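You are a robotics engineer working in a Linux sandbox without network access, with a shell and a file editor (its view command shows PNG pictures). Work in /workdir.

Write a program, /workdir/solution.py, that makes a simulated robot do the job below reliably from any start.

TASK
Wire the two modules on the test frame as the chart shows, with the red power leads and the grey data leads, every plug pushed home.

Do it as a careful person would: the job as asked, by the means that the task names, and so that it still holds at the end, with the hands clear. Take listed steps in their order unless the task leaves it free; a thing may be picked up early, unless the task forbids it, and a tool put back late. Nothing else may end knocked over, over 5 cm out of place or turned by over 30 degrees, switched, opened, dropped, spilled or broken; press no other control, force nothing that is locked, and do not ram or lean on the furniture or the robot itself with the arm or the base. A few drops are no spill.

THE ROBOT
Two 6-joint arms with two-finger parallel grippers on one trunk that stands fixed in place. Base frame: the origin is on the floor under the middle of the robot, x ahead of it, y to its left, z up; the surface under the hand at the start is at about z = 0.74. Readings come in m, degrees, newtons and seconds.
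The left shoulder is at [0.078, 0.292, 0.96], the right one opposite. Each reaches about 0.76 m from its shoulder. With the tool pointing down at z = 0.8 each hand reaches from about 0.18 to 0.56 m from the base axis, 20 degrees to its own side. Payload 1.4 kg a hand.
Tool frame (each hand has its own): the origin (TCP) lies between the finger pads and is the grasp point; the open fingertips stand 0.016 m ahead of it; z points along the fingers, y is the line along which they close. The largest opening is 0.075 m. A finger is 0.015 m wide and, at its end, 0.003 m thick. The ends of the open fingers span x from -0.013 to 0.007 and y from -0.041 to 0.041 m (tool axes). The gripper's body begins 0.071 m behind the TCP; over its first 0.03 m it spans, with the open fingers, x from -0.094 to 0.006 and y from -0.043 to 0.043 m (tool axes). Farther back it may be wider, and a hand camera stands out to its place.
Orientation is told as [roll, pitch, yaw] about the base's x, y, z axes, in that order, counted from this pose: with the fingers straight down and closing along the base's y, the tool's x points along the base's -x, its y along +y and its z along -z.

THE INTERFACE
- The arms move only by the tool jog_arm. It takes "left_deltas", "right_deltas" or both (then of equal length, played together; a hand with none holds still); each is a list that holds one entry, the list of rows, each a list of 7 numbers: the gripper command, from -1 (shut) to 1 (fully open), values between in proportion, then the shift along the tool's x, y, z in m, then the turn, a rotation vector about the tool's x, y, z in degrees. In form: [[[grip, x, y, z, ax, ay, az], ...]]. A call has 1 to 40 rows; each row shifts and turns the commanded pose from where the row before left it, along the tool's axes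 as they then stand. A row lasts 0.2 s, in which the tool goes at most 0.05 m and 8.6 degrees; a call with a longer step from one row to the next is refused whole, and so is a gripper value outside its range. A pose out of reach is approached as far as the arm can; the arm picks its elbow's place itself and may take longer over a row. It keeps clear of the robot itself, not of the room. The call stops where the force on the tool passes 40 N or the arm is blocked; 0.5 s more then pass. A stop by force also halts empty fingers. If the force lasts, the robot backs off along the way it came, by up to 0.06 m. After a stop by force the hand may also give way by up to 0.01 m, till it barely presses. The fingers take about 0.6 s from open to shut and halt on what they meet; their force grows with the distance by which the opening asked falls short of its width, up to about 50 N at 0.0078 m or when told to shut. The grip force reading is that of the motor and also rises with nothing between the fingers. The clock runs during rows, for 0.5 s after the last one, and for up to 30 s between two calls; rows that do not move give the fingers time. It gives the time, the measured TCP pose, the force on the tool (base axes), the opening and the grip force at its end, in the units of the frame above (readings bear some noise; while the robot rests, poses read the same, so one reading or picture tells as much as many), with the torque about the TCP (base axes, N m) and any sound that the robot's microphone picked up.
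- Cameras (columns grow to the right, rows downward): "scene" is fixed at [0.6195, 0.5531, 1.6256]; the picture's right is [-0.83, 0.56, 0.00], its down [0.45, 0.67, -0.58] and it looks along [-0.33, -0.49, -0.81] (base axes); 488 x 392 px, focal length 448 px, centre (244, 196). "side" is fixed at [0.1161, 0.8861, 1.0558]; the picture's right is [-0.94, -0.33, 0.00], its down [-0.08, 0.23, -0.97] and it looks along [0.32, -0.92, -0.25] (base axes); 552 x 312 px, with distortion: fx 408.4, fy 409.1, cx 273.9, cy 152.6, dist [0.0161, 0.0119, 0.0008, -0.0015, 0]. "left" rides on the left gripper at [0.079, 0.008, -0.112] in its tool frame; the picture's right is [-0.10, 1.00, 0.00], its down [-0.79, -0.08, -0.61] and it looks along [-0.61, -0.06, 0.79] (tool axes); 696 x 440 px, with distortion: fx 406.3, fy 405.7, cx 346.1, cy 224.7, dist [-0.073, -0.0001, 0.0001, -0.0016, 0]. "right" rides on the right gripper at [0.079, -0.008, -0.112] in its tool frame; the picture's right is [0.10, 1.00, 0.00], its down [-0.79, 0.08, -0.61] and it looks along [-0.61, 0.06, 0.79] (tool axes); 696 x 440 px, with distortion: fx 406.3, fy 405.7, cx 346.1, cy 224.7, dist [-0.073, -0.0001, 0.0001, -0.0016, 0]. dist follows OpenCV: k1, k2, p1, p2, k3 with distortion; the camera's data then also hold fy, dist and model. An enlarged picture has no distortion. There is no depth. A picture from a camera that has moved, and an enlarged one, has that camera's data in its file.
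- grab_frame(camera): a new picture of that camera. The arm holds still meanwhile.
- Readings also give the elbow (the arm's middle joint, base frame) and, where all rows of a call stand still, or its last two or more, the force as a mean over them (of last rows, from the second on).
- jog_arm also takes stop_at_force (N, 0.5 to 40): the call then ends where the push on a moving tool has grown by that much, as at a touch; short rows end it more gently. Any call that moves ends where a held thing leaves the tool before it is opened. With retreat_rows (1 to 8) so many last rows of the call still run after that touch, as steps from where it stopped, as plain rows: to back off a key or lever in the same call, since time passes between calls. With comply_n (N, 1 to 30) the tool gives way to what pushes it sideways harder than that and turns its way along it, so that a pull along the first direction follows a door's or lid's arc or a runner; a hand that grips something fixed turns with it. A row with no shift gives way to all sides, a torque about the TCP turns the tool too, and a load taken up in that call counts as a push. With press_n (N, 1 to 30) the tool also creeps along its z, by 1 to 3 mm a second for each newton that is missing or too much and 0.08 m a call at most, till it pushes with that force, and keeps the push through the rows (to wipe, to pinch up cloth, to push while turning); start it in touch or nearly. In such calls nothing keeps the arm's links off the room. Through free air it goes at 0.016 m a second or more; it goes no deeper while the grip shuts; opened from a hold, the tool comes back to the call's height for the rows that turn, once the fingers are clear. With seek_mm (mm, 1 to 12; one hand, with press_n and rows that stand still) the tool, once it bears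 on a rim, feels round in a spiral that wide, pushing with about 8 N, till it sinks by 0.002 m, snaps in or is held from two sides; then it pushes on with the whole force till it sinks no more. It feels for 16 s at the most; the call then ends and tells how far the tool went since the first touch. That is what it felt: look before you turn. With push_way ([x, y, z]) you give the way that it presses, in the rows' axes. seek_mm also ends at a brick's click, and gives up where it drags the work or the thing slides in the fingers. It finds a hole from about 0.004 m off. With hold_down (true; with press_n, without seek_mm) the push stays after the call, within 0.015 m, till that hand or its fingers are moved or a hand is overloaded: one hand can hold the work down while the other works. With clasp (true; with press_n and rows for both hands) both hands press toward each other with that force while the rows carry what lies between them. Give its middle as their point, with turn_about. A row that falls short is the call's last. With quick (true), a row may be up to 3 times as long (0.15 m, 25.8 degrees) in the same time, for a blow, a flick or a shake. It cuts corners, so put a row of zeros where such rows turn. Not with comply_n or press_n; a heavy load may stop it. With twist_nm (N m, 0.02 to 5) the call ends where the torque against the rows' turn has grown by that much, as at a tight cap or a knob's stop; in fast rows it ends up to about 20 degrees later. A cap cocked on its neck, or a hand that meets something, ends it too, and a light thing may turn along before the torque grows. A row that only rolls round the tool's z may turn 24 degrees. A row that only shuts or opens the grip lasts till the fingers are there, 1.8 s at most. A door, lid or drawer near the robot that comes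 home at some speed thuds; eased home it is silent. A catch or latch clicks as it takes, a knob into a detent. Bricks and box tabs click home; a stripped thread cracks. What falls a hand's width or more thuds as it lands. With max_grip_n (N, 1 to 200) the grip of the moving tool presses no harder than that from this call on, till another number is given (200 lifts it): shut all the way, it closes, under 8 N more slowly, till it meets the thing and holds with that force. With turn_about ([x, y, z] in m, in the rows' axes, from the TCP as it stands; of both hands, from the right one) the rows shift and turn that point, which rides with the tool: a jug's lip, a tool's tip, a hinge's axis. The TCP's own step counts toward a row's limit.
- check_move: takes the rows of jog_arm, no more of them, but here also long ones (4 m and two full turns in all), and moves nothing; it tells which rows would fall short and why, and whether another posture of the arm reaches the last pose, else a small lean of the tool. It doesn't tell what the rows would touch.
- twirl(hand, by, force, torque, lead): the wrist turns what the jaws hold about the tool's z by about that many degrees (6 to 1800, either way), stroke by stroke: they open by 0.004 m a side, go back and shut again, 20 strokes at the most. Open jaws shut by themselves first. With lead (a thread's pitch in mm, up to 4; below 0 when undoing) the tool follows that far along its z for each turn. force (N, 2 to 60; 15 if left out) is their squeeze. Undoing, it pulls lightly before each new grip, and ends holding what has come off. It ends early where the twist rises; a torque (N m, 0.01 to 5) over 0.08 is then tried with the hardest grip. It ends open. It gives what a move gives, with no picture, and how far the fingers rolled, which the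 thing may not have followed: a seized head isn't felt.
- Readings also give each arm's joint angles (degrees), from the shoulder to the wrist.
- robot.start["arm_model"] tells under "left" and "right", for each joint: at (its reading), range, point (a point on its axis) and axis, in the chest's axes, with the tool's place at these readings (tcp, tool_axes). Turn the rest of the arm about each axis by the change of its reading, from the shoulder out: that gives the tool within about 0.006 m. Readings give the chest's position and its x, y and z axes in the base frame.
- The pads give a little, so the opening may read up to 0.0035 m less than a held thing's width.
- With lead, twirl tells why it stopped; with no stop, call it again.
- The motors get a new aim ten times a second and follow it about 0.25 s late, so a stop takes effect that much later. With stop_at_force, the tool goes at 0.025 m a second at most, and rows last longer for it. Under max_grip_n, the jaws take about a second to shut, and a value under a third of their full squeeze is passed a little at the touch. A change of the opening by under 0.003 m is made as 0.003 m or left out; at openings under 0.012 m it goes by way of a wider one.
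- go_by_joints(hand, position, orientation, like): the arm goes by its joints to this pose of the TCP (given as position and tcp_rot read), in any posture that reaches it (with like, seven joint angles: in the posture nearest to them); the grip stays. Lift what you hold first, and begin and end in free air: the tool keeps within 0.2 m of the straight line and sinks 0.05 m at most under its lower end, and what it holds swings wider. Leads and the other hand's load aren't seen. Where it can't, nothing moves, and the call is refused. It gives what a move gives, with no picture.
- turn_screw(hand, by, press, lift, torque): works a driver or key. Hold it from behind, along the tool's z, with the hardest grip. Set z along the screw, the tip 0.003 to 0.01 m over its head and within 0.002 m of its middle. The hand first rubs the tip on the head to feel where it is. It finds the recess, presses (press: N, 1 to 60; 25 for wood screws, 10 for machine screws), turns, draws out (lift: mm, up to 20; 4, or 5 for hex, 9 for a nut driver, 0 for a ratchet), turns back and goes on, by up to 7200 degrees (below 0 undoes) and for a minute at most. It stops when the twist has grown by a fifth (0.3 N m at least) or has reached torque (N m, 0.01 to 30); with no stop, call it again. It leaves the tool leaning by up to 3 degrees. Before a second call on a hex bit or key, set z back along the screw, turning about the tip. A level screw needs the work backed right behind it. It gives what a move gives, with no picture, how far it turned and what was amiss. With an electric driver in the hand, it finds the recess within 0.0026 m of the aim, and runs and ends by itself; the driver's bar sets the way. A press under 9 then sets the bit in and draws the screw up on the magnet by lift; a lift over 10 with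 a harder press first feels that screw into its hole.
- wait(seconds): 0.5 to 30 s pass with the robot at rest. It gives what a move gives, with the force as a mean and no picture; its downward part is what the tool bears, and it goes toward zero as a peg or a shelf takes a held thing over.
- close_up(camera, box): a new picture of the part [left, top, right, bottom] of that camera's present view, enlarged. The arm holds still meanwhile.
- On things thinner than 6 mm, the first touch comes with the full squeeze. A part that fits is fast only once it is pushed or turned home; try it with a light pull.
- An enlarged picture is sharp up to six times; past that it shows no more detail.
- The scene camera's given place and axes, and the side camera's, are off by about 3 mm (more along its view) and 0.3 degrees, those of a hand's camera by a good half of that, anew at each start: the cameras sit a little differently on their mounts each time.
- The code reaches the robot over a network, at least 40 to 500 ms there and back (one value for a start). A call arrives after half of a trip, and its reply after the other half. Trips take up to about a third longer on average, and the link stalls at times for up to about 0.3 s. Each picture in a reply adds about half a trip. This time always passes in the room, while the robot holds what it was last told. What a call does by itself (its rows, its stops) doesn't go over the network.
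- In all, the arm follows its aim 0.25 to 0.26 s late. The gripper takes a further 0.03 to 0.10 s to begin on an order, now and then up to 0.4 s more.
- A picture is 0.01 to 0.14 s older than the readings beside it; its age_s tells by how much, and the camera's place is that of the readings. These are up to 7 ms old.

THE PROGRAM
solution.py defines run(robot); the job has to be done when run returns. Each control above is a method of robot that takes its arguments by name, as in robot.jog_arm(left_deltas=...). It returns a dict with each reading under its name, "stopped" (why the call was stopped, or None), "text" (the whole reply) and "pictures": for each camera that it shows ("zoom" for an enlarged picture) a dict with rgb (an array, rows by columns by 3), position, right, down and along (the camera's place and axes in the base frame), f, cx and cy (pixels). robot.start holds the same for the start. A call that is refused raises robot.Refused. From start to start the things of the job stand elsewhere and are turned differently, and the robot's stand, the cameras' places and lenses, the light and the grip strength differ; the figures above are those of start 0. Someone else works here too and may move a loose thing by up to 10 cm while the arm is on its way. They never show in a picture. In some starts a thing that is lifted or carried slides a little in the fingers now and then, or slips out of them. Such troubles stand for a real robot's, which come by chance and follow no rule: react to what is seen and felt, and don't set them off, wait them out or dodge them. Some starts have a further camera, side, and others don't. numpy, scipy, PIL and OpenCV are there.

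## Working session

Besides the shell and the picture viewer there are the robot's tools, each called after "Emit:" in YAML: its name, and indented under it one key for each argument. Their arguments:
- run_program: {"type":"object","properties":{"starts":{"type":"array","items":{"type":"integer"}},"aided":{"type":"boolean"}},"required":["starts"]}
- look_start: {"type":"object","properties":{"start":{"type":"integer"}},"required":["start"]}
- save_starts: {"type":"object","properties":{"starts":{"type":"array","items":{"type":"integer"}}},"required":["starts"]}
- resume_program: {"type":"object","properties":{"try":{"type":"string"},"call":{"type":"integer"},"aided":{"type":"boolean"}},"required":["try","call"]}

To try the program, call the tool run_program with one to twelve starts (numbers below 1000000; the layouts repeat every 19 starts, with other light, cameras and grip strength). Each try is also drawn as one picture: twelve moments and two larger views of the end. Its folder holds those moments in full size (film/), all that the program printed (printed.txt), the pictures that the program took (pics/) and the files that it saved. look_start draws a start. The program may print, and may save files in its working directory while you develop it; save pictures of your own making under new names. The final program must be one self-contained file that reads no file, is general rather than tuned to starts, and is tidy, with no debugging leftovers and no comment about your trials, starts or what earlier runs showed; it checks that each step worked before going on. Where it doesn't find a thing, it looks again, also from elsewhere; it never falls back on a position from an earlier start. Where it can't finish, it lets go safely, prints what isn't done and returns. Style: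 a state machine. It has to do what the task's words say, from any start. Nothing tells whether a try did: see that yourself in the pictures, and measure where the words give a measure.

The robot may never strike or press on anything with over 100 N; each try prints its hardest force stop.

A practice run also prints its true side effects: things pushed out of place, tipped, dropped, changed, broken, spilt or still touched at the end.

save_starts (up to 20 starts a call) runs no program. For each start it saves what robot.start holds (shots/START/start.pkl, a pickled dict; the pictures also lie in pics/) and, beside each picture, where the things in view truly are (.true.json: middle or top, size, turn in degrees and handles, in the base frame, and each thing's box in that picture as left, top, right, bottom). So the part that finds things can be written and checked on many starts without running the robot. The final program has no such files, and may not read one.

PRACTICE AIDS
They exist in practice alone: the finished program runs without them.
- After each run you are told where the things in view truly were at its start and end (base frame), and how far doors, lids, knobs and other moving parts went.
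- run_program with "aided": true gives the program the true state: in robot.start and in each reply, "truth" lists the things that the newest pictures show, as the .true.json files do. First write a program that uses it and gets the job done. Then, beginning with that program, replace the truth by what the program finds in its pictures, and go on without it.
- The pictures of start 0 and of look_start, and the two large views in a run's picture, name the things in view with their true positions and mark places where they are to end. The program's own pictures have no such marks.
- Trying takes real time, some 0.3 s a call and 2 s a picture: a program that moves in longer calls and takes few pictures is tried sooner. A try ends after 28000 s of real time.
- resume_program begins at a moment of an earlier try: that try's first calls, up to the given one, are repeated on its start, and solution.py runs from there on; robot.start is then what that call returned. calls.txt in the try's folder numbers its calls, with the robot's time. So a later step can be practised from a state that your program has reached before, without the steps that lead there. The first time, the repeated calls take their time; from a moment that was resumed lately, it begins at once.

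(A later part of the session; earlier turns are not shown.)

```bash
cd /workdir; cat src/70_plugs.py
```

```text
# ---------------------------------------------------------------- plugs: their poses, and how to take them

HINGE_X = -2 * MM  # where along the hand's x a plug's hinge is put
PIVOT_SLIP = {"power": (2, 0, 1.8), "data": (2, 0, -1.9)}  # how a plug shifts in the fingers as it is turned (mm)
HOLE = np.array([-0.7, 0.15]) * MM  # where a nose that is in its hole appears to be, in the seat's axes
ROLLS = [(28, 32), (20, 18), (12, 18)]  # degrees of a plug's roll that the hand follows, and that the grip squares up
FINGER_REST = np.array([5.5, 0, 10]) * MM  # where the fingers rest on a box's edge while a plug is turned


def cube(place, half):
    """The corners of a cube of this half size (mm) round a place."""
    return np.array(place) + box_corners(-half, half, -half, half, -half, half)


def lying(place, heading, tilt=0.0, roll=0.0):
    """Pose of a plug whose nose has this heading and dips by the tilt."""
    return pose(turn(Z * heading) @ turn(Y * tilt) @ np.c_[Z, -Y, X] @ turn(Z * roll), place)


def attitude(plug):
    """Heading, tilt and roll of a plug's pose."""
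    return np.arctan2(plug[1, 2], plug[0, 2]), -np.arcsin(plug[2, 2]), np.arctan2(-plug[2, 1], plug[2, 0])


def wrapped(angle):
    return (angle + np.pi) % (2 * np.pi) - np.pi


def lean_of(held):
    """The angle from a held plug's nose to the fingers; it is the hand's lean when the plug stands upright."""
    return np.arctan2(held[0, 2], held[2, 2])


def trails(plugs):
    """Points of the table where these plugs and their cables lie, if those run straight."""
    lengths = np.outer(np.linspace(0, -0.18, 19), Z)
    return np.reshape([apply(lying(place_of(plug), attitude(plug)[0]), lengths)[:, :2] for plug in plugs], (-1, 2))


def barely_held(shape, held):
    """Whether a held plug has slid so far that its inmost corner is at the edge of the pads."""
    x, _, z = apply(held, shape.hinge) / MM
    return z > 14 or z - x > 18


def merit(fit):
    return fit.support * fit.amount ** 0.3


def level_spread(plug, tipping, turning, sideways, height):
    """Covariance of a lying plug's pose, from standard deviations about and along level axes (degrees, mm)."""
    level = adjoint(pose(plug[:3, :3].T))
    return level @ spread((tipping, tipping, turning), (sideways, sideways, height)) @ level.T


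def fit_plug(view, outline, candidates, reach, covariance, expected=None, count=4, resting=False):
    """The best fit of a plug that is within reach (mm) of one of the candidate poses; None if none shows."""
    millimetre = view.focal[0] * MM / view.depth(place_of(candidates[0]))
    blur = max(1.2, min(0.8, 0.06 * reach + 0.1) * millimetre)
    starts = [where for _, where in best_slide(view, outline, candidates, reach * millimetre, blur, count)]
    reaches = np.maximum(np.array([2.2, 1.5, 1.0, 0.7, 0.5]) * millimetre, 2.5)
    if resting:
        starts += [Fit(view, outline, start, level_spread(start, 0.3, 10, 6, 0.5), reaches[[0, 0, 1, 2]]).pose
                   for start in starts]
    fits = [Fit(view, outline, start, covariance, reaches[2 * (k >= count):], expected)
            for k, start in enumerate(starts)]
    return max(fits, key=merit, default=None)


def fit_lying(view, shape, place, headings, tilts=(0, 16), rolls=np.arange(0, 180, 22.5)):
    """A plug that lies near this place, rolled and tilted in any way."""
    candidates = [lying(place, heading, tilt * DEG, roll * DEG)
                  for heading, tilt, roll in itertools.product(headings, tilts, rolls)]
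    fit = fit_plug(view, shape.outline, candidates, 15, spread(15, 8), count=6, resting=True)
    if fit is None or not fit.amount:
        return None
    height = apply(fit.pose, shape.corners)[:, 2].min() - TABLE_Z
    sight = unit(place_of(fit.pose) - view.eye)
    rested = pose(place=sight * -(height + 0.4 * MM) / sight[2]) @ fit.pose
    if height < 6 * MM or fit.support < 0.8:
        return fit_plug(view, shape.outline, [rested], 1.5, spread(8, 2), rested)
    return fit


def fit_held(view, outline, tool, held, play):
    """A plug between the fingers, near where it is thought to be held.

    The play tells how far it may be off: in lean (degrees), across the line of sight and along it (mm).
    """
    turning, sliding, sinking = play
    centred = pose(turn(Y * lean_of(held)), held[:3, 3] * (1, 0, 1))
    sight = unit((centred[:3, 3] - apply(inverse(tool), view.eye)) * (1, 0, 1))
    axes = adjoint(pose(centred[:3, :3].T @ np.c_[np.cross(Y, sight), Y, sight]))
    covariance = axes @ spread((1.5, turning, 1.5), (sliding, 1, sinking)) @ axes.T
    steps = int(np.ceil(turning / 3))
    candidates = [tool @ pose(place=sight * depth * MM) @ centred @ pose(turn(Y * 5 * step * DEG))
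                  for step in range(-steps, steps + 1) for depth in ((-sinking, 0, sinking) if sinking > 3 else (0,))]
    return fit_plug(view, outline, candidates, 2 * sliding + 1, covariance, tool @ centred)


class Terrain:
    """What the hand has to keep clear of: blocks that stand on the table, each in axes of its own."""

    # The wall, the chart on its stand and the table's far side, in the test frame's axes.
    ROOM = [(-300, 900, -900, -482, 900), (225, 900, -330, 330, 30), (255, 900, -330, 330, 100),
            (300, 900, -330, 330, 270), (-200, 900, 480, 900, 45)]

    def __init__(self, frame=None, seated=(), loose=()):
        self.blocks = [(ROBOT_AXES, block) for block in (PLATFORM, *SHOULDERS)]
        if frame is not None:
            self.blocks += [(frame, block) for block in (*BOXES.values(), PLATE, PANELS, *self.ROOM)]
        for kind, (x, y, z) in map(SOCKETS.get, seated):
            self.blocks.append((frame, (x - 6.5, x + 6.5, y - BODY[kind][1], y + BODY[kind][1], z + 24)))
            self.blocks.append((frame, (x - 4, x + 4, y - 4, y + 4, z + 38)))
        for plug in loose:
            self.blocks.append((pose(turn(Z * attitude(plug)[0]), (*plug[:2, 3], TABLE_Z)), (-13, 19, -11, 11, 13)))

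    def clearance(self, points):
        """The least distance of these points from any block or the table."""
        least = (points[:, 2].min() - TABLE_Z) / MM + 2
        for where, (x0, x1, y0, y1, top) in self.blocks:
            x, y, z = apply(inverse(where), points).T / MM
            least = min(least, np.maximum.reduce([x0 - x, x - x1, y0 - y, y - y1, z - top]).min())
        return least * MM

    def hides(self, eye, points):
        """Which of the points lie in a block or behind one, as seen from the eye."""
        hidden = np.zeros(len(points), bool)
        for where, (x0, x1, y0, y1, top) in self.blocks:
            local = inverse(where)
            hidden |= hidden_by_box(apply(local, eye) / MM, apply(local, points) / MM, (x0, y0, -9), (x1, y1, top))
        return hidden

    def room_for(self, tool, opening):
        """The hand's clearance at this pose."""
        return self.clearance(apply(tool, hand_points(round(opening, 3))))

    def raised(self, tool, opening, clearance):
        """The tool's pose, raised till the hand has this clearance (by 0.1 m at most)."""
        for height in np.arange(0, 0.1, 0.005):
            if self.room_for(shift(0, 0, height) @ tool, opening) >= clearance:
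                break
        return shift(0, 0, height) @ tool


class Grasp:
    """A way to take a lying plug: across which faces, leaning how far toward its nose, how deep, rolling how far."""

    PLAY = 12 * MM

    def __init__(self, plug, kind, quarter, lean, depth, most_roll):
        self.shape = SHAPES[kind, quarter % 2 == 1]
        self.way = quarter, lean, depth, most_roll
        self.opening = self.shape.width + self.PLAY
        self.plug = plug @ pose(turn(Z * quarter * np.pi / 2))
        heading, tilt, roll = attitude(self.plug)
        followed = np.clip(roll, -most_roll * DEG, most_roll * DEG)
        axes = turn(Y * (90 - lean) * DEG)
        lowest = (np.array([(5, 0, 16), (-6, 0, 16), (-16.8, 0, 5)]) * MM @ axes[:, 0]).min()
        x = HINGE_X - (axes @ self.shape.hinge)[0]
        self.held = pose(axes, (x, 0, (lowest + depth * MM - x * axes[0, 0]) / axes[2, 0]))
        self.tool = lying(plug[:3, 3], heading, tilt, followed) @ inverse(self.held)


def plan_grasp(arm, terrain, plug, kind, leans=range(50, -16, -5), spare=0.0):
    """The best grasp that is within reach and clear, with room to spare beside the fingers; None if there is none."""
    ways = []
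    for quarter in range(4):
        roll = abs(attitude(plug @ pose(turn(Z * quarter * np.pi / 2)))[2]) / DEG
        follows = {min(roll, most) for most, rest in ROLLS if roll < most + rest}
        ways += [(min(lean, 30) + 0.1 * lean + 6 * depth - 1.5 * roll - 6 * (max(follows) - follow) - 15 * (quarter % 2),
                  quarter, lean, depth, follow) for lean, depth, follow in itertools.product(leans, (4.5, 3), follows)]
    for _, *way in sorted(ways, reverse=True):
        grasp = Grasp(plug, kind, *way)
        heel = apply(grasp.tool, [(-0.093, side * 0.055, -0.053) for side in (-1, 1)])
        if (heel[:, 2].min() > TABLE_Z + 8 * MM
                and all(terrain.room_for(grasp.tool, grasp.opening + wider) > 2 * MM for wider in {0.0, 2 * spare})
                and arm.aim(grasp.tool)[2] > 3 * DEG):
            return grasp
    return None


def plan_slide(arm, terrain, plug, kind, tether):
    """How to slide a plug, under the shut fingertips, to where it can be taken; None if there is no way.

    Gives the hand's pose on the plug and the shift. The tether is where the lead's other end is plugged in, if it is.
    """
    skin = apply(plug, SHAPES[kind, False].skin)
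    here, top = place_of(plug), np.r_[plug[:2, 3], skin[:, 2].max()]
    least = min(terrain.clearance(skin + 1 * MM * Z), 1 * MM) - 0.5 * MM
    ways = [turn(Z * angle * DEG) @ X * length * MM
            for length in (30, 45, 60, 80, 110, 150, 190) for angle in range(0, 360, 20)]

    def cost(way):
        pull = [np.linalg.norm(here + way - end) - max(np.linalg.norm(here - end), 0.13) for end in tether]
        return np.linalg.norm(way) + max([0] + pull)

    for way in sorted(ways, key=cost):
        goal = lying(np.r_[(here + way)[:2], TABLE_Z + 6.5 * MM], attitude(plug)[0])
        if (all(terrain.clearance(skin + 1 * MM * Z + way * part) > least for part in np.linspace(0.1, 1, 10))
                and plan_grasp(arm, terrain, goal, kind, (10, -5), 8 * MM)):
            for pitch, roll, yaw in itertools.product((-5, -20, 15, -35), (0, 15, -15), (0, 30, -30, 60, -60, 90, -90)):
                tool = pose(tool_axes(roll, pitch, yaw), top) @ shift(-2 * MM, 0, -16.5 * MM)
                path = [pose(place=way * part) @ tool for part in np.linspace(0, 1, 5)]
                if (all(terrain.room_for(shift(0, 0, 3 * MM) @ each, 0) > 2.5 * MM for each in path)
                        and all(arm.aim(each)[2] > 3 * DEG for each in path[::4])):
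                    return tool, way
    return None


def plan_pivot(arm, terrain, frame, shape, held, wanted):
    """How to turn a held plug toward the wanted lean against the back of a box; None if there is no room.

    The nose meets the wall first; then the fingers come to rest on the wall's top edge and rock upright
    on it. Gives the hand's poses before they touch, those after, and the plug's pose in the hand at the end.
    """
    hinge = apply(held, shape.hinge) * (1, 0, 1)
    corners = np.array([(shape.nose[0], 0, 20), (shape.body[0], 0, 12)]) * MM - shape.hinge

    def out(tilt):
        return (corners @ turn(Y * tilt)[0]).max()

    def lean_on_wall(pitch):
        tilts = np.arange(-10, 60) * DEG
        return pitch + np.interp((FINGER_REST - hinge) @ turn(-Y * pitch)[0], list(map(out, tilts)), tilts)

    def hand(edge, pitch, point):
        return frame @ pose(tool_axes(0, -pitch / DEG, 0), edge) @ shift(*-point)

    def paths(edge, pitches):
        first, last = lean_of(held) - pitches[0], lean_on_wall(pitches[0]) - pitches[0]
        tilts = np.linspace(first, last, 2 + int(abs(first - last) / (8 * DEG)))
        drops = np.array([corners[0] @ turn(Y * tilt)[2] for tilt in tilts])
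        deepest = drops[-1] - (FINGER_REST - hinge) @ turn(-Y * pitches[0])[2]
        depths = np.interp(tilts, [last, max(last, 30 * DEG) + DEG], [deepest, 13 * MM])
        free = [hand(edge + (out(tilt) + 3 * MM * (tilt == first), 0, drop - depth), pitches[0], hinge)
                for tilt, drop, depth in zip(tilts[:-1], drops, depths)]
        return free, [hand(edge, pitch, FINGER_REST) for pitch in pitches]

    here = apply(inverse(frame), arm.tool[:3, 3])
    edges = [np.array([x1, y, top]) * MM for _, x1, y0, y1, top in (BOXES["supply"], BOXES["sender"])
             for y in np.arange(y0 + 18, y1 - 16, 6)]
    least = next((pitch for pitch in np.arange(-18, 30) * DEG if lean_on_wall(pitch) >= wanted), 30 * DEG)
    for steepest, end in itertools.product((45 * DEG, 40 * DEG), least + np.arange(0, 22, 3) * DEG):
        start = max(end, min(lean_of(held) - 42 * DEG, steepest))
        pitches = np.linspace(start, end, 2 + int((start - end) / (9 * DEG)))
        for edge in sorted(edges, key=lambda edge: abs(edge[1] - here[1])):
            free, resting = paths(edge, pitches)
            if all(terrain.room_for(pose(place=4 * MM * frame[:3, 0]) @ tool, shape.width) > 1 * MM
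                   and arm.aim(tool)[2] > 2 * DEG for tool in (resting[0], resting[-1])):
                slipped = hinge + np.array(PIVOT_SLIP[shape.kind]) * MM
                swing = pose(turn(Y * (lean_on_wall(end) - lean_of(held))), slipped)
                return free, resting, swing @ shift(*-hinge) @ held
    return None


def viewpoint(arm, terrain, place, yaw):
    """A pose of the open hand from which its camera sees this place well, or None."""
    for turned, pitch in itertools.product((yaw, yaw / 2, 0), (0, -15, 15, 25, 35, -30)):
        tool = pose(tool_axes(0, pitch, turned / DEG), place) @ shift(0.014, 0, -0.065)
        tool = terrain.raised(tool, 0.075, 12 * MM)
        eye = apply(tool, arm.mount[:3, 3])
        if (not terrain.hides(eye, place + box_corners(-10, 10, -10, 10, 8, 10)).any()
                and terrain.room_for(tool, 0.075) > 10 * MM and arm.aim(tool)[2] > 3 * DEG):
            return tool
    return None


def resting_pose(arm, middle):
    """Where a hand is out of the other one's way, if the work lies at this y."""
    return pose(tool_axes(0, 0, 0), (0.22, 0.5 * middle + 0.33 * SIDE[arm.hand], 1.02))


def free_place(arm, terrain, frame, shape, held, sockets, loose, liked):
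    """The hand's pose for laying a held plug down: in the clear, in reach of its other end, and near a liked place."""
    best, best_score = None, -np.inf
    for pitch in {np.clip(90 - lean_of(held) / DEG, -30, most) for most in (30, 8)}:
        axes = tool_axes(0, pitch, 0)
        drop = min(apply(pose(axes) @ held, shape.corners)[:, 2].min(), -17 * MM)
        for x, y in itertools.product(np.arange(-110, 141, 20) * MM, np.arange(0, 381, 20) * MM):
            place = apply(frame, (x, y * SIDE[arm.hand], 2 * MM - drop))
            tool = pose(axes, place)
            away = cdist(place[:2] + np.outer((0, 0.04, 0.08, 0.12), (1, 0)), trails(loose)).min(initial=0.05)
            taut = max([np.linalg.norm(place - place_of(seat(frame, socket, 0))) - 0.24 for socket in sockets] + [0])
            room = min(terrain.room_for(shift(0, 0, 0.04) @ tool, 0.075), 0.04)
            score = 2 * away - 4 * taut + room - 0.2 * np.linalg.norm(place[:2] - liked) + 0.001 * pitch
            if score > best_score and terrain.room_for(tool, 0.06) > 0 and arm.aim(tool)[2] > 3 * DEG:
                best, best_score = tool, score
    return best


def seat(frame, socket, yaw):
    """Pose of a plug that is home in the socket, for a hand of this yaw (degrees)."""
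    return frame @ pose(tool_axes(0, 0, yaw), (np.array(SOCKETS[socket][1]) + (0, 0, 12)) * MM)


def likeliest_hole(rims):
    """Where to set the nose down, in the seat's axes, after it has met the rim at these places."""
    spots = np.stack(np.meshgrid(np.arange(-4, 4.1, 0.2), np.arange(-2, 2.05, 0.1)), -1) * MM
    chance = np.exp(-0.5 * (((spots - HOLE) / (0.9 * MM, 0.4 * MM)) ** 2).sum(-1))
    for rim in rims:
        chance *= np.where((np.abs(spots - rim[:2]) < (0.9 * MM, 0.45 * MM)).all(-1), 0.2, 1)
    return spots.reshape(-1, 2)[cv2.GaussianBlur(chance, (0, 0), 2.5).argmax()]


def upright_grip(lean):
    """Pose in the hand of a plug that is held for pushing in."""
    axes = turn(Y * lean)
    return pose(axes, np.array([-1, 0, 16]) * MM - axes[:, 2] * 4 * MM)


def least_lean(arm, where):
    """The least lean at which the arm reaches a seat and the space over it."""
    for lean in np.arange(6, 60, 2) * DEG:
        if all(arm.aim(shift(0, 0, up) @ where @ inverse(upright_grip(lean)))[2] > 6 * DEG for up in (0, 0.035)):
            return lean
    return np.pi / 2
```

```bash
cd /workdir; cat src/50_rig.py w/dev.py w/b w/x0.py w/s w/build.sh; cat src/10_base.py
```

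```text
# ---------------------------------------------------------------- moving and looking

STILL = np.zeros(6)


class Rig:
    """The robot's controls, in terms of true poses."""

    def __init__(self, robot):
        self.robot = robot
        self.arms = {hand: Arm(hand, robot.start) for hand in HANDS}
        self.heard = ""

    def other(self, arm):
        return self.arms[HANDS[arm.hand == "left"]]

    def jog(self, arm, steps, **options):
        """Plays the steps, in as many calls as it takes; gives why they were stopped, or None."""
        for first in range(0, len(steps), 40):
            rows = [[arm.grip, *map(float, step[3:]), *map(float, step[:3] / DEG)] for step in steps[first:first + 40]]
            reply = self.robot.jog_arm(**{arm.hand + "_deltas": [rows]}, **options)
            self.heard += str(reply.get("heard") or "")
            for each in self.arms.values():
                each.update(reply)
            arm.command = functools.reduce(np.matmul, map(from_step, steps[first:first + 40]), arm.command)
            if reply["stopped"]:
                arm.command = arm.reading
                return reply["stopped"]
        return None

    def follow(self, arm, readings, stride, swing, **options):
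        """Goes from the first of these readings through the others, by at most stride (m) and swing a row."""
        steps = []
        for here, there in zip(readings, readings[1:]):
            distance, angle = gap(here, there)
            count = int(max(1, np.ceil(distance / stride), np.ceil(angle / swing)))
            stations = [between(here, there, k / count) for k in range(count + 1)]
            steps += [step_between(a, b) for a, b in zip(stations, stations[1:])]
        return self.jog(arm, steps, **options)

    def move(self, arm, *tools, stride=0.01, swing=5 * DEG, **options):
        """Takes the tool through these poses on straight lines."""
        readings, joints = [arm.reading], arm.joints
        for tool in tools:
            reading, joints, _ = arm.eased(arm.aim(tool, joints)[0], joints)
            readings.append(reading)
        return self.follow(arm, readings, stride, swing, **options)

    def sweep(self, arm, *tools, stride=0.03, **options):
        """Takes the tool through these poses, turning the joints evenly in between."""
        readings, joints = [arm.reading], arm.joints
        for tool in tools:
            reading, goal, margin = arm.eased(arm.aim(tool)[0], arm.rest)
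            if margin < 0:
                return "out of reach"
            distance, angle = gap(readings[-1], reading)
            count = int(max(1, np.ceil(1.15 * distance / stride), np.ceil(np.abs(goal - joints).max() / (7 * DEG)),
                            np.ceil(angle / (7 * DEG))))
            readings += [arm.chain(joints + (goal - joints) * k / count)[0] for k in range(1, count + 1)]
            joints = goal
        return self.follow(arm, readings, 0.048, 8.4 * DEG, **options)

    def press(self, arm, point, way, force, tilt=0.0):
        """Goes down by the way, presses straight down with a point of the hand while tilting about it, and lets up."""
        arm.command = arm.reading
        lowered = shift(0, 0, -way) @ arm.reading
        ramp = [arm.wind_up(-Z * force * part, point) @ lowered @ pose(turn(Y * tilt * part), point) @ shift(*-point)
                for part in np.linspace(0, 1, 9)]
        descent = [between(arm.reading, lowered, part) for part in (0, 0.25, 0.5, 0.75)]
        if not self.follow(arm, descent + ramp, 0.02, 5 * DEG):
            self.follow(arm, [arm.command, arm.reading], 0.012, 3 * DEG)

    def set_opening(self, arm, opening, **options):
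        arm.grip = float(np.clip(opening / 0.0375 - 1, -1, 1))
        return self.jog(arm, [STILL] * 3, **options)

    def picture(self, camera, box=None):
        if box is None:
            return self.robot.grab_frame(camera=camera)["pictures"][camera]
        return self.robot.close_up(camera=camera, box=box)["pictures"]["zoom"]

    def look(self, arm, points=None, blocking=True):
        """A view from this arm's camera, enlarged to the given points."""
        box = None if points is None else View(arm.lens, arm.camera).box_round(points)
        picture = self.picture(arm.hand, box)
        arm.reading = given_camera_pose(picture) @ inverse(arm.given_mount)
        view = View(picture, arm.camera)
        if blocking:
            for hull in gripper_hulls(arm.opening):
                view.block(apply(arm.tool, hull), 3)
        return view



# ---- development wrappers
import time as _t, sys as _sys, traceback as _tb
_LOG=open('log.txt','w');_SUM=open('sum.txt','w');_J=[None]
def _n(): return _J[0].rig.robot.n
def log(*a): print('[%d]'%_n(),*a,file=_LOG,flush=True)
def note(s): print(s,end=' ',file=_SUM,flush=True)
def _wrap(name,after):
    f=globals()[name]
    def g(*a,**k):
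        t=_t.process_time();r=f(*a,**k);after(r,_t.process_time()-t,*a,**k);return r
    globals()[name]=g
def _fr(p): return apply(inverse(_J[0].frame),p)*1e3
def _near(p):
    T=[t for t in _J[0].rig.robot.truth if 'plug' in t['name']]
    if not T: return ''
    t=min(T,key=lambda t:np.linalg.norm(np.array(t['centre'])-p));d=(np.array(t['centre'])-p)*1e3
    return 'true %s%s yaw %.0f tilt %.0f'%(t['name'][0],d,wrapped((t['yaw']-90)*DEG)/DEG,t.get('tilt',0)) if np.linalg.norm(d)<40 else 'FALSE'
def _a_frame(f,t,v,F,d):
    if f is None: log('  frame none');dots(v,name='%03d'%_n());return
    log('  frame',sv(step_between(F,f.pose)),'%.2f %d %.1fs'%(f.support,f.amount,t));dots(v,f,name='%03d'%_n(),text='frame %.2f'%f.support)
def _a_plug(f,t,v,shape,C,*a,**k):
    if f is None: log('  plug none');dots(v,name='%03d'%_n());return
    log('  plug',_fr(f.pose[:3,3]),np.array(attitude(f.pose))/DEG,'%.2f %d %.1fs'%(f.support,f.amount,t),_near(f.pose[:3,3]));dots(v,f,name='%03d'%_n(),text='plug %.2f'%f.support)
def _a_held(f,t,v,shape,tool,*a):
    if f is not None:
        H=inverse(tool)@f.pose;log('  held lean %.1f'%(lean_of(H)/DEG),H[:3,3]*1e3,'open %.1f'%(_J[0].arm.opening*1e3))
        dots(v,f,name='%03d'%_n(),text='held %.2f lean %.0f'%(f.support,lean_of(H)/DEG))
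def _a_grasp(g,t,*a): len(a)>4 or log('  grasp',g and g.way,'%.1fs'%t)
def _a_spots(r,t,v,*a):
    log('  spots',_fr(r)[:,:2].round().astype(int).tolist() if len(r) else [],'%.1fs'%t)
_wrap('fit_frame',_a_frame);_wrap('fit_plug',_a_plug);_wrap('fit_held',_a_held);_wrap('plan_grasp',_a_grasp);_wrap('plug_spots',_a_spots)
_wrap('plan_slide',lambda r,t,*a:log('  slide',r and (r[1]*1e3,Rotation.from_matrix(r[0][:3,:3]@np.diag([-1,1,-1.])).as_euler('xyz',degrees=True)),'%.1fs'%t))
_wrap('fit_fingers',lambda f,t,v,arm:(log('  fingers',sv(step_between(arm.camera@inverse(arm.given_mount),f.pose)),'%.2f'%f.support),dots(v,f,name='%03d'%_n())))
def _method(cls,name,before=None,after=None):
    f=getattr(cls,name)
    def g(s,*a,**k):
        if before: before(s,*a,**k)
        try: r=f(s,*a,**k)
        except (Setback,s.rig.robot.Refused if cls is Job else Setback) as e:
            if name in STATES and e is not s.__dict__.get('_e'): s._e=e;log('SETBACK',e);note('!!%d:%s!!'%(_n(),str(e)[:70]));s._fails=getattr(s,'_fails',0)+1;_snapshot(s)
            raise
        if after: after(s,r,*a,**k)
        return r
    g.__name__=name;setattr(cls,name,g)
STATES=[n for n in list(Job.__dict__)[list(Job.__dict__).index('locate'):] if not n.startswith('_')]
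SKIP=3
def _enter(name):
    def f(s):
        log(name,s.arm and s.arm.hand,getattr(s,'socket',''))
        if name in('survey','grip','verify'): note('\n%d %s'%(_n(),name[0].upper()))
        elif name in('pivot','present','lay_down','finish','slide','lay_out','brush','start_over','press_home'): note('%s%d'%({'pivot':'pv','present':'pr'}.get(name,name),_n()))
        elif name=='release': note('OK:%s'%s.socket)
        if name not in('locate','assign','take','release'):
            d={k:v for k,v in s.__dict__.items() if k not in('rig','locate','_e')};_pk.dump((name,_plain(d),_plain(s.rig.arms)),open('state%d.pkl'%_n(),'wb'))
    return f
def _plain(o):
    if isinstance(o,Arm): return('Arm',o.hand,o.__dict__)
    if isinstance(o,Shape): return('Shape',o.kind,o.edgewise)
    if isinstance(o,Grasp): return None
    if isinstance(o,dict): return{k:_plain(v) for k,v in o.items()}
    return o
for _k in STATES: _method(Job,_k,_enter(_k))
def _true_height(s,socket):
    h=seat(s.frame,socket,0)[:3,3];T=[t for t in s.rig.robot.truth if 'plug' in t['name']]
    if not T: return ''
    t=min(T,key=lambda t:np.linalg.norm(np.array(t['centre'])-h));return '%.0f'%(t['centre'][2]*1e3-SOCKETS[socket][1][2]-753)
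_method(Job,'sight_socket',after=lambda s,r:log('  miss',sv(s.miss),s.arm.force,'true h',_true_height(s,s.socket)))
_method(Job,'push',before=lambda s,f,*a,**k:f==TRIAL_PUSH and note('(%.1f,%.1f)'%tuple(s.miss[3:5]*1e3)),after=lambda s,r,f,*a,**k:note(('TILT' if k.get('tilt') else '')+'%s%.1f|%s'%({3:'f',12:'t%.1f,%.1f,'%tuple(s.miss[3:5]*1e3),30:'F',38:'H'}[f],r*1e3,_true_height(s,s.socket))))
_method(Job,'sight_seated',after=lambda s,r,k:(note('%s=%s|%s'%(k,None if r is None else '%.1f'%(r*1e3),_true_height(s,k))),log('  seated',k,r)))
_wrap('fit_seated',lambda f,t,v,k,h:(log('  seated fit',sv(step_between(h,f.pose)),'%.2f'%f.support),dots(v,f,name='%03d'%_n(),text='seated %.2f'%f.support)))
_method(Job,'sight_held',after=lambda s,r,*a:note('H%.0f(%.0f,%.0f)'%(lean_of(s.held)/DEG,s.held[0,3]*1e3,s.held[2,3]*1e3)))
_method(Job,'inspect',after=lambda s,r:note('%s(%.0f,%.0f,h%.0f,t%.0f,r%.0f)q%dl%d'%(s.kind[0],*_fr(s.plug[:3,3])[:2],wrapped(attitude(s.plug)[0]-np.pi)/DEG,attitude(s.plug)[1]/DEG,attitude(s.plug)[2]/DEG,*(s.grasp.way[:2] if s.grasp else (9,99)))))
_method(Job,'survey',after=lambda s,r:(log('  pick',_fr(s.plug[:3,3]),'others',[_fr(p[:3,3])[:2].round().tolist() for p in s.loose]),_snapshot(s) if SNAP else 0))
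def _a_jog(s,r,arm,steps,**k):
    h=s.robot.last.get('heard')
    if r or h or np.abs(arm.force).max()>10: log('  jog',k or '',arm.force,'%.1f'%(arm.opening*1e3),h or '',(r or '')[:150])
    if h: note('*' if h=='snap' else '<%s>'%h)
    if r and k.get('stop_at_force',0)>15: note('<held %d>'%_n())
_method(Rig,'jog',after=_a_jog)
SNAP=True
def _snapshot(s,r=None):
    if s.frame is None: return
    v=View(s.rig.robot.start['pictures']['scene']);v=View(s.rig.picture('scene',v.box_round(apply(s.frame,box_corners(-120,200,-330,330,0,60)))));dots(v,name='%03ds'%_n())
RESUME=None
def run(robot):
    try:
        if RESUME is None: j=_J[0]=Job(Spy(robot));j.run()
        else:
            import os;k=os.getcwd().split('_start')[1].split('/')[0];name,n=RESUME;n=n[int(k)] if isinstance(n,dict) else n
            folder='/workdir/runs/%s_start%s/'%(name,k)
            name,d,arms=_pk.load(open(folder+'state%d.pkl'%n,'rb'));j=_J[0]=Job.__new__(Job);j.reseated=[];j.picked=[];r=j.rig=Rig.__new__(Rig);r.robot=Spy(robot);r.robot.n=n;r.heard='';r.arms={}
            r.robot.start=_pk.load(open(folder+'spy.pkl','rb'))
            for p in r.robot.start['pictures'].values(): p['rgb']=cv2.imdecode(p['rgb'],1)
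            r.robot.f=open('spy.pkl','wb');_pk.dump(_small(r.robot.start),r.robot.f)
            for h in HANDS: a=r.arms[h]=Arm.__new__(Arm);a.__dict__=arms[h][2]
            for k,v in d.items(): setattr(j,k,r.arms[v[1]] if isinstance(v,tuple) and isinstance(v[0],str) and v[:1]==('Arm',) else SHAPES[v[1:]] if isinstance(v,tuple) and isinstance(v[0],str) and v[:1]==('Shape',) else v)
            j._fails=0;j.pops=j.snaps=0;j.locate=getattr(j,globals().get('BEGIN') or name);j.run()
    except SystemError as e: note('LIMIT');_J[0].rig.robot.made=-9
    except Exception: log(_tb.format_exc());note('CRASH');print(_tb.format_exc()[-600:])
    note('END%d'%_n());_J[0].rig.robot.made=-9;_snapshot(_J[0])
#!/bin/bash
# b [run call] : builds the development version, resumed from a saved state if given (run = '043')
cd /workdir; w/build.sh w/spy.py w/dev.py $EXTRA
sed -i 's/^            agrees = found & /            self.points = points; self.agrees = agrees = found \& /; s/^        self.opening = reply\[name + "_opening"\]/&; self.force = np.array(reply[name + "_ft_force"])/' solution.py
if [ -n "$1" ]; then echo "RESUME=('$1',$2)" >> solution.py; fi
LIMIT=2400
#!/bin/bash
# s RUN [starts...] : summaries, with insertions shortened unless FULL=1
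cd /workdir; r=$1; shift; for d in $(if [ $# -gt 0 ]; then for k in $@; do echo runs/${r}_start$k; done; else ls -d runs/${r}_start*; fi); do echo "== ${d#runs/} $(cat $d/sum.txt)"; done | python3 -c "
import sys,re,os
last=None
for l in sys.stdin:
    if not os.environ.get('FULL'):
        l=re.sub(r'\(-?[\d.]+,-?[\d.]+\) (\* )?t-?[\d.]+,-?[\d.]+,',r'\1t',l);l=re.sub(r'\|-?\d*','',l);l=re.sub(r' f[789]\.\d','',l)
    l=l.replace('the plug ','').replace('stopped in row','row');print(l.rstrip()[:420])"
#!/bin/bash
# build.sh [experiment.py] : concatenates the sources (plus an experiment) into solution.py
cd /workdir; cat src/[0-9]*.py > w/lib.py; cat w/lib.py $@ > solution.py; python3 -m pyflakes solution.py 2>/dev/null; python3 -c "import ast;ast.parse(open('/workdir/solution.py').read())"
"""Wires the test frame's two modules as the chart shows.

The scene camera finds the frame, and each arm learns the errors of its readings from pictures of it. Then,
plug by plug: a hand's camera finds the plug on the table; the hand takes it, turns it upright in the fingers
against the side of a box, sets its nose into the socket by sight and touch, and pushes till it snaps home.
The state machine is the class Job, at the end.
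"""
import functools
import itertools

import cv2
import numpy as np
from scipy.spatial.distance import cdist
from scipy.spatial.transform import Rotation

MM = 1e-3
DEG = np.pi / 180
X, Y, Z = np.eye(3)
TABLE_Z = 0.74
HANDS = ("left", "right")
SIDE = {"left": 1, "right": -1}


# ---------------------------------------------------------------- poses (4 x 4 matrices)

def skew(v):
    return np.array([[0, -v[2], v[1]], [v[2], 0, -v[0]], [-v[1], v[0], 0]])


def turn(vector):
    """Rotation matrix of a rotation vector."""
    angle = np.linalg.norm(vector)
    if angle < 1e-12:
        return np.eye(3)
    k = skew(vector / angle)
    return np.eye(3) + np.sin(angle) * k + (1 - np.cos(angle)) * k @ k


def pose(rotation=np.eye(3), place=(0, 0, 0)):
    result = np.eye(4)
    result[:3, :3], result[:3, 3] = rotation, place
    return result


def shift(x, y, z):
    return pose(place=(x, y, z))


def place_of(t):
    return t[:3, 3]


def inverse(t):
    return pose(t[:3, :3].T, -t[:3, :3].T @ t[:3, 3])


def apply(t, points):
    return np.asarray(points) @ t[:3, :3].T + t[:3, 3]


def from_step(step):
    """Pose of a step: a rotation vector, then a shift."""
    return pose(turn(step[:3]), step[3:])


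def step_between(a, b):
    """The step from pose a to pose b, in a's axes."""
    t = inverse(a) @ b
    return np.r_[Rotation.from_matrix(t[:3, :3]).as_rotvec(), t[:3, 3]]


def gap(a, b):
    """Distance and angle between two poses."""
    step = step_between(a, b)
    return np.linalg.norm(step[3:]), np.linalg.norm(step[:3])


def adjoint(t):
    """Carries small steps from the axes of t to those that t is given in."""
    r = t[:3, :3]
    return np.block([[r, np.zeros((3, 3))], [skew(t[:3, 3]) @ r, r]])


def between(a, b, part):
    """The pose that lies this part of the way from a to b."""
    return a @ from_step(step_between(a, b) * part)


def spread(degrees, millimetres):
    """Covariance of a step with these standard deviations."""
    return np.diag(np.r_[np.ones(3) * degrees * DEG, np.ones(3) * millimetres * MM] ** 2)


def unit(vectors):
    return vectors / (np.linalg.norm(vectors, axis=-1, keepdims=True) + 1e-12)


def tool_axes(roll, pitch, yaw):
    """The tool's axes for an orientation in degrees, as the readings give it."""
    return Rotation.from_euler("xyz", [roll, pitch, yaw], degrees=True).as_matrix() @ np.diag([-1.0, 1, -1])
```

```bash
cd /workdir; cat src/80_find.py; w/s 073 989035 164997 | cut -c1-420 | head -80
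```

```text
# ---------------------------------------------------------------- finding loose plugs

ALL_HEADINGS = np.arange(0, 360, 10) * DEG
TABLE_CORNER = np.array([-180, -464]) * MM  # the near right one, in the test frame's axes


def peaks_of(score, least):
    """The cells at which a map peaks above the least, the highest first."""
    peaks = (score == cv2.dilate(score, np.ones((13, 13)))) & (score > least)
    return np.argwhere(peaks)[np.argsort(-score[peaks])]


def blobs(mark, usable, least):
    """The cells round which a patch of a plug's size stands out from its ground."""
    mark = np.where(usable, mark - np.median(mark[usable]), 0)
    ground = (cv2.medianBlur(np.clip(128 + 80 * mark, 0, 255).astype(np.uint8), 41) - 128.0) / 80
    contrast = cv2.GaussianBlur(((mark - ground) * usable).astype(np.float32), (0, 0), 1)
    core = cv2.erode(contrast, cv2.getStructuringElement(cv2.MORPH_ELLIPSE, (7, 7)))
    return peaks_of(cv2.GaussianBlur(np.maximum(core, 0), (0, 0), 2.5), least)


def cable_ends(cable):
    """The cells just beyond the ends of the lines in a map."""
    offsets = np.mgrid[-9:10, -9:10].astype(np.float32)
    disc = np.float32(np.hypot(*offsets) < 9.5)
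    amount = cv2.filter2D(cable, -1, disc)
    inward = np.dstack([cv2.filter2D(cable, -1, disc * each) for each in offsets]) / (amount[..., None] + 5)
    cells = peaks_of(cv2.GaussianBlur(np.linalg.norm(inward, axis=2) * cable * (amount < 100), (0, 0), 1.5), 1.5)
    return np.clip(np.round(cells - 9 * unit(inward[tuple(cells.T)])), 0, np.subtract(cable.shape, 1)).astype(int)


def plug_spots(view, kind, frame, terrain):
    """Likely places of plugs on the table: dark patches for data; ends of red cables and white patches for power."""
    colours, shown, places = view.from_above((0.12, -0.6), (0.64, 0.6), TABLE_Z + 7 * MM, 1.5 * MM)
    usable = shown & (apply(inverse(frame), places)[..., :2] > TABLE_CORNER).all(-1)
    usable[usable] = ~terrain.hides(view.eye, places[usable] - 3 * MM * Z)
    if usable.sum() < 500:
        return []
    level = np.log(colours + 8)
    if kind == "data":
        cells = blobs(-level.mean(2), usable, 0.2)
    else:
        red = level[..., 0] - level[..., 1:].max(2)
        cable = np.clip((red - np.median(red[usable])) / 0.3 - 1, 0, 1) * shown
        cells = np.vstack([cable_ends(np.float32(cable)), blobs(level[..., 2], usable, 0.07)])
    spots = []
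    for cell in map(tuple, cells):
        if usable[cell] and all(np.linalg.norm(places[cell] - spot) > 16 * MM for spot in spots):
            spots.append(places[cell])
    return spots


def plug_at(view, shape, spot):
    """The pose of a plug that lies at this spot, sought coarsely and then finely; None if there is none."""
    for least, tilts_and_rolls in ((0.7, ((0,), (0, 45, 90, 135))), (0.8, ())):
        fit = fit_lying(view, shape, spot, ALL_HEADINGS, *tilts_and_rolls)
        if fit is not None and fit.support > least and fit.amount > 45:
            return fit.pose
    return None


def unlike_a_pair(one, other):
    """How far (mm) two plugs are from lying side by side like those of one lead."""
    first, second = attitude(one)[0], attitude(other)[0]
    turned = wrapped(first - second)
    along, across, _ = turn(-Z * (second + turned / 2)) @ (place_of(one) - place_of(other)) / MM
    return np.linalg.norm([along, abs(across) - 42, min(0.3 * abs(turned) / DEG, 20)])


def loose_end(plugs, before, count):
    """Which plug belongs to the lead that has one end plugged in; None if that can't be told.

    There should be count plugs. That lead has been dragged since they lay at the poses before,
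    while the plugs of an untouched lead lie where they were, or at least side by side.
    """
    moved = [k for k, plug in enumerate(plugs) if count == 1 or all(gap(plug, old)[0] > 12 * MM for old in before)]
    if len(moved) == 1 and (count == 1 or len(plugs) >= len(before) > 0):
        return moved[0]
    single = [k for k in range(3) if len(plugs) == 3 and unlike_a_pair(plugs[k - 1], plugs[k - 2]) < 10]
    return single[0] if len(single) == 1 else None


def by_likeness(plug, others):
    """The other plugs, beginning with the one that is likeliest to be the other end of this one's lead."""
    return sorted(others, key=lambda other: unlike_a_pair(plug, other))


def crossing(plug, others):
    """The place where the plug's lead may lie across another one; None if it lies clear."""
    others = by_likeness(plug, others)
    if len(others) < 2:
        return None
    own = trails([plug, others[0]])
    near = cdist(own, trails(others[1:])).min(1) < 12 * MM
    return own[near].mean(0) if near.any() else None


def open_spot(frame, side, loose):
    """Where to let a hanging plug down: on this side of the test frame, and clear of the loose leads if it can be."""
    def score(spot):
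        track = spot + np.outer((0, 0.03, 0.06, 0.09), (1, 0))
        from_plugs = cdist(track, trails(loose)[::19]).min(initial=0.05)
        from_cables = cdist(track, trails(loose)).min(initial=0.03)
        return from_plugs + 0.3 * from_cables - 0.15 * abs(spot[1] - frame[1, 3] - 0.27 * side)

    spots = [frame[:2, 3] + (x, side * y) for x in (-0.06, -0.02) for y in np.arange(0.23, 0.4, 0.02)]
    return max(spots, key=score)


def fit_seated(view, kind, home):
    """A plug that stands in the socket: at home, above it, or cocked about its nose."""
    def outline(eye):
        points = SHAPES[kind, False].outline(eye)
        return points[points[:, 2] < 12.5 * MM]

    tips = [shift(0, 0, -height * MM) for height in (0, 2, 5)]
    tips += [pose(turn(axis * angle * DEG), -2 * MM * Z) for axis in (X, Y) for angle in (-6, 6)]
    covariance = adjoint(NOSE_TIP) @ spread((4, 4, 1), (0.2, 0.2, 3)) @ adjoint(NOSE_TIP).T
    reaches = np.maximum(np.array([1.5, 1.0, 0.7, 0.5]) * view.focal[0] * MM / view.depth(place_of(home)), 2.5)
    return max((Fit(view, outline, home @ NOSE_TIP @ tip @ inverse(NOSE_TIP), covariance, reaches) for tip in tips),
               key=merit)


def widest_gap(kind, home, plug):
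    """The greatest height of a plug's shoulders over the socket's rim, below which none of them can lie."""
    x, y, z = BODY[kind]
    heights = z * MM - apply(inverse(home) @ plug, box_corners(-x, x, -y, y, z, z))[:, 2]
    return heights.max() - min(heights.min(), 0)


== 073_start989035
32 S d(-77,-194,h25,t1,r-0)q0l5 H85(10,11) pv48 pr67 H19(-4,17) t6.3 * F-0.3 OK:green OUT
93 S d(14,-210,h12,t2,r0)q0l-5 H96(10,10) pv108 pr127 H27(-2,21) t6.8 F6.7 t6.8 F6.6 H6.6 t6.8 F6.7 t6.5 F6.5 H6.6 t6.2 pr224 H28(-1,20) t3.6 * F-0.4 OK:blue IN
248 S p(-120,111,h-21,t-3,r-1)q0l5 H78(8,14) pv270 pr289 H22(-4,22) t4.9 * F0.0 OK:A
313 S p(-104,152,h-18,t-2,r0)q0l0 H93(10,13) pv334 pr353 H28(-2,22) t6.1 * F-0.4 OK:green 5 V
383 G <pop> pr389 H19(-2,12) t5.0 * F-0.1 OK:C
413 S p(-67,306,h22,t3,r-1)q0l35 H57(4,17) pv430 pr445 H20(-5,20) t1.7 * F-0.2 OK:blue 5 V
473 S p(47,229,h-26,t-3,r14)q0l20 H66(6,18) pv486 pr502 H18(-3,22) t2.8 * F-0.2 OK:A
528 S d(61,-332,h-22,t-2,r1)q0l30 H56(3,18) pv543 pr558 H20(-5,19) t4.2 * F0.1 OK:Y
590 S d(46,-323,h67,t1,r1)q0l35 H56(6,16) pv603 pr618 H26(-2,17) f10.1 t6.4 F1.5 * H0.3 OK:green IN
648 V green OUT=0.8 green 5 V=0.5 Y=1.1 green IN=3.4 green IN=3.1 green IN=2.6
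666 G <pop> pr672 H17(-6,11) brush683 t6.2 * F-0.2 OK:green IN
702 V green OUT=0.8 green 5 V=0.5 Y=1.0 green IN=3.7 green IN=2.9 green IN=3.2
720 G <pop> pr726 !!733:in the hand can't be made out!! lay_down736
740 S d(-100,-80,h-19,t26,r127)q3l35 H60(-0,17) pv753 !!769:row 6 (right hand): the force on the tool passed its limit !! lay_down772 !!773:row 3 (right hand): the force on the tool passed its limit !! lay_down776 !!777:row 3 (right hand): the force on the tool passed its limit !! lay_down780 !!781:row 3 (right hand): the force on the tool passed its limit !! lay_down784 !!785:row 2 (right hand): the force on the too
796 S start_over831
831 G <pop> lay_out838 pr843 H18(-3,10) t4.5 * F-0.2 OK:Y
869 S d(31,-164,h92,t4,r6)q9l99 slide875 !!883:isn't where it was seen!!
887 S d(20,-174,h74,t8,r-3)q9l99 slide893 !!901:isn't where it was seen!!
905 S start_over909
909 G <pop> lay_out915 pr920 H20(-2,12) t2.3 * F0.0 OK:Y
948 S start_over982
982 G <pop> lay_out989 pr994 H19(-2,11) t1.9 * F-0.1 OK:Y
1018 S d(13,-212,h-172,t1,r124)q9l99 start_over1024
1024 G <pop> lay_out1030 pr1035 H19(-2,12) t3.6 * F-0.3 OK:Y
1067 S d(12,-213,h-174,t0,r125)q9l99 start_over1073
1073 G <pop> lay_out1079 pr1084 H18(-2,12) t1.8 * F-0.1 OK:Y
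1108 S d(7,-215,h-172,t-0,r121)q9l99 start_over1114
1114 G <pop> lay_out1120 pr1125 H20(-2,12) t2.5 * F-0.0 OK:Y
1155 S d(10,-213,h-168,t0,r124)q9l99 start_over1161
1161 G <pop> lay_out1167 pr1172 H20(-2,12) t2.3 * F-0.2 OK:Y
1196 S d(9,-214,h-164,t-7,r121)q9l99 start_over1202
1202 G <pop> lay_out1208 pr1213 H20(-2,11) t4.2 * F0.0 OK:Y
1241 S d(12,-215,h-174,t1,r124)q9l99 start_over1247
1247 G <pop> lay_out1253 pr1258 H22(-5,14) f6.8 t3.8 * F-0.1 OK:Y
1286 S d(11,-217,h-176,t1,r124)q9l99 start_over1292
1292 G <pop> lay_out1298 pr1303 H18(-2,11) t4.2 * F0.2 OK:Y
1335 S d(8,-216,h-172,t0,r122)q9l99 start_over1341 finish1341 END1342
== 073_start164997
32 S d(-110,-109,h-5,t4,r-1)q0l15 H81(10,13) lay_out53 pv59 pr77 H24(-3,19) t6.2 * F-0.3 OK:green OUT
101 S d(44,-293,h54,t3,r0)q0l25 H71(8,20) pv119 pr135 H32(-6,20) pv142 pr154 H26(-7,19) pv161 pr173 H22(-8,19) t6.3 * F-0.6 OK:X
199 G <pop> pr206 H21(-5,14) f6.9 t4.3 * F-0.3 OK:blue IN
232 S p(12,209,h28,t-3,r-0)q0l30 H57(3,19) lay_out248 pv254 pr269 H15(-5,21) t4.1 * F-0.3 OK:A
293 S start_over340
340 G <pop> lay_out347 pr352 H18(-3,11) t4.7 * F-0.0 OK:A
384 S p(-16,256,h-28,t-3,r7)q0l20 H70(8,16) pv411 pr428 H16(-2,21) t3.6 * F-0.4 OK:green 5 V
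456 G <pop> pr462 H18(-2,12) t6.3 * F-0.3 OK:C
486 S !!529:no loose power plug is to be seen!!
532 S !!575:no loose power plug is to be seen!!
578 S !!622:no loose power plug is to be seen!!
625 S !!668:no loose power plug is to be seen!!
671 S !!714:no loose power plug is to be seen!!
717 S !!762:no loose power plug is to be seen!!
765 S !!808:no loose power plug is to be seen!!
811 S !!853:no loose power plug is to be seen!!
856 S !!899:no loose power plug is to be seen!!
902 S !!945:no loose power plug is to be seen!!
948 S !!992:no loose power plug is to be seen!!
995 S !!1038:no loose power plug is to be seen!!
1041 S !!1085:no loose power plug is to be seen!!
1088 S !!1134:no loose power plug is to be seen!!
1137 S !!1181:no loose power plug is to be seen!!
1184 S !!1228:no loose power plug is to be seen!!
1231 S !!1273:no loose power plug is to be seen!!
1276 S !!1319:no loose power plug is to be seen!!
1322 S !!1367:no loose power plug is to be seen!!
1370 S !!1415:no loose power plug is to be seen!!
1418 S !!1462:no loose power plug is to be seen!!
1465 S !!1510:no loose power plug is to be seen!!
1513 S !!1556:no loose power plug is to be seen!!
1559 S !!1603:no loose power plug is to be seen!!
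1606 S !!1650:no loose power plug is to be seen!! finish1653 END1654
```

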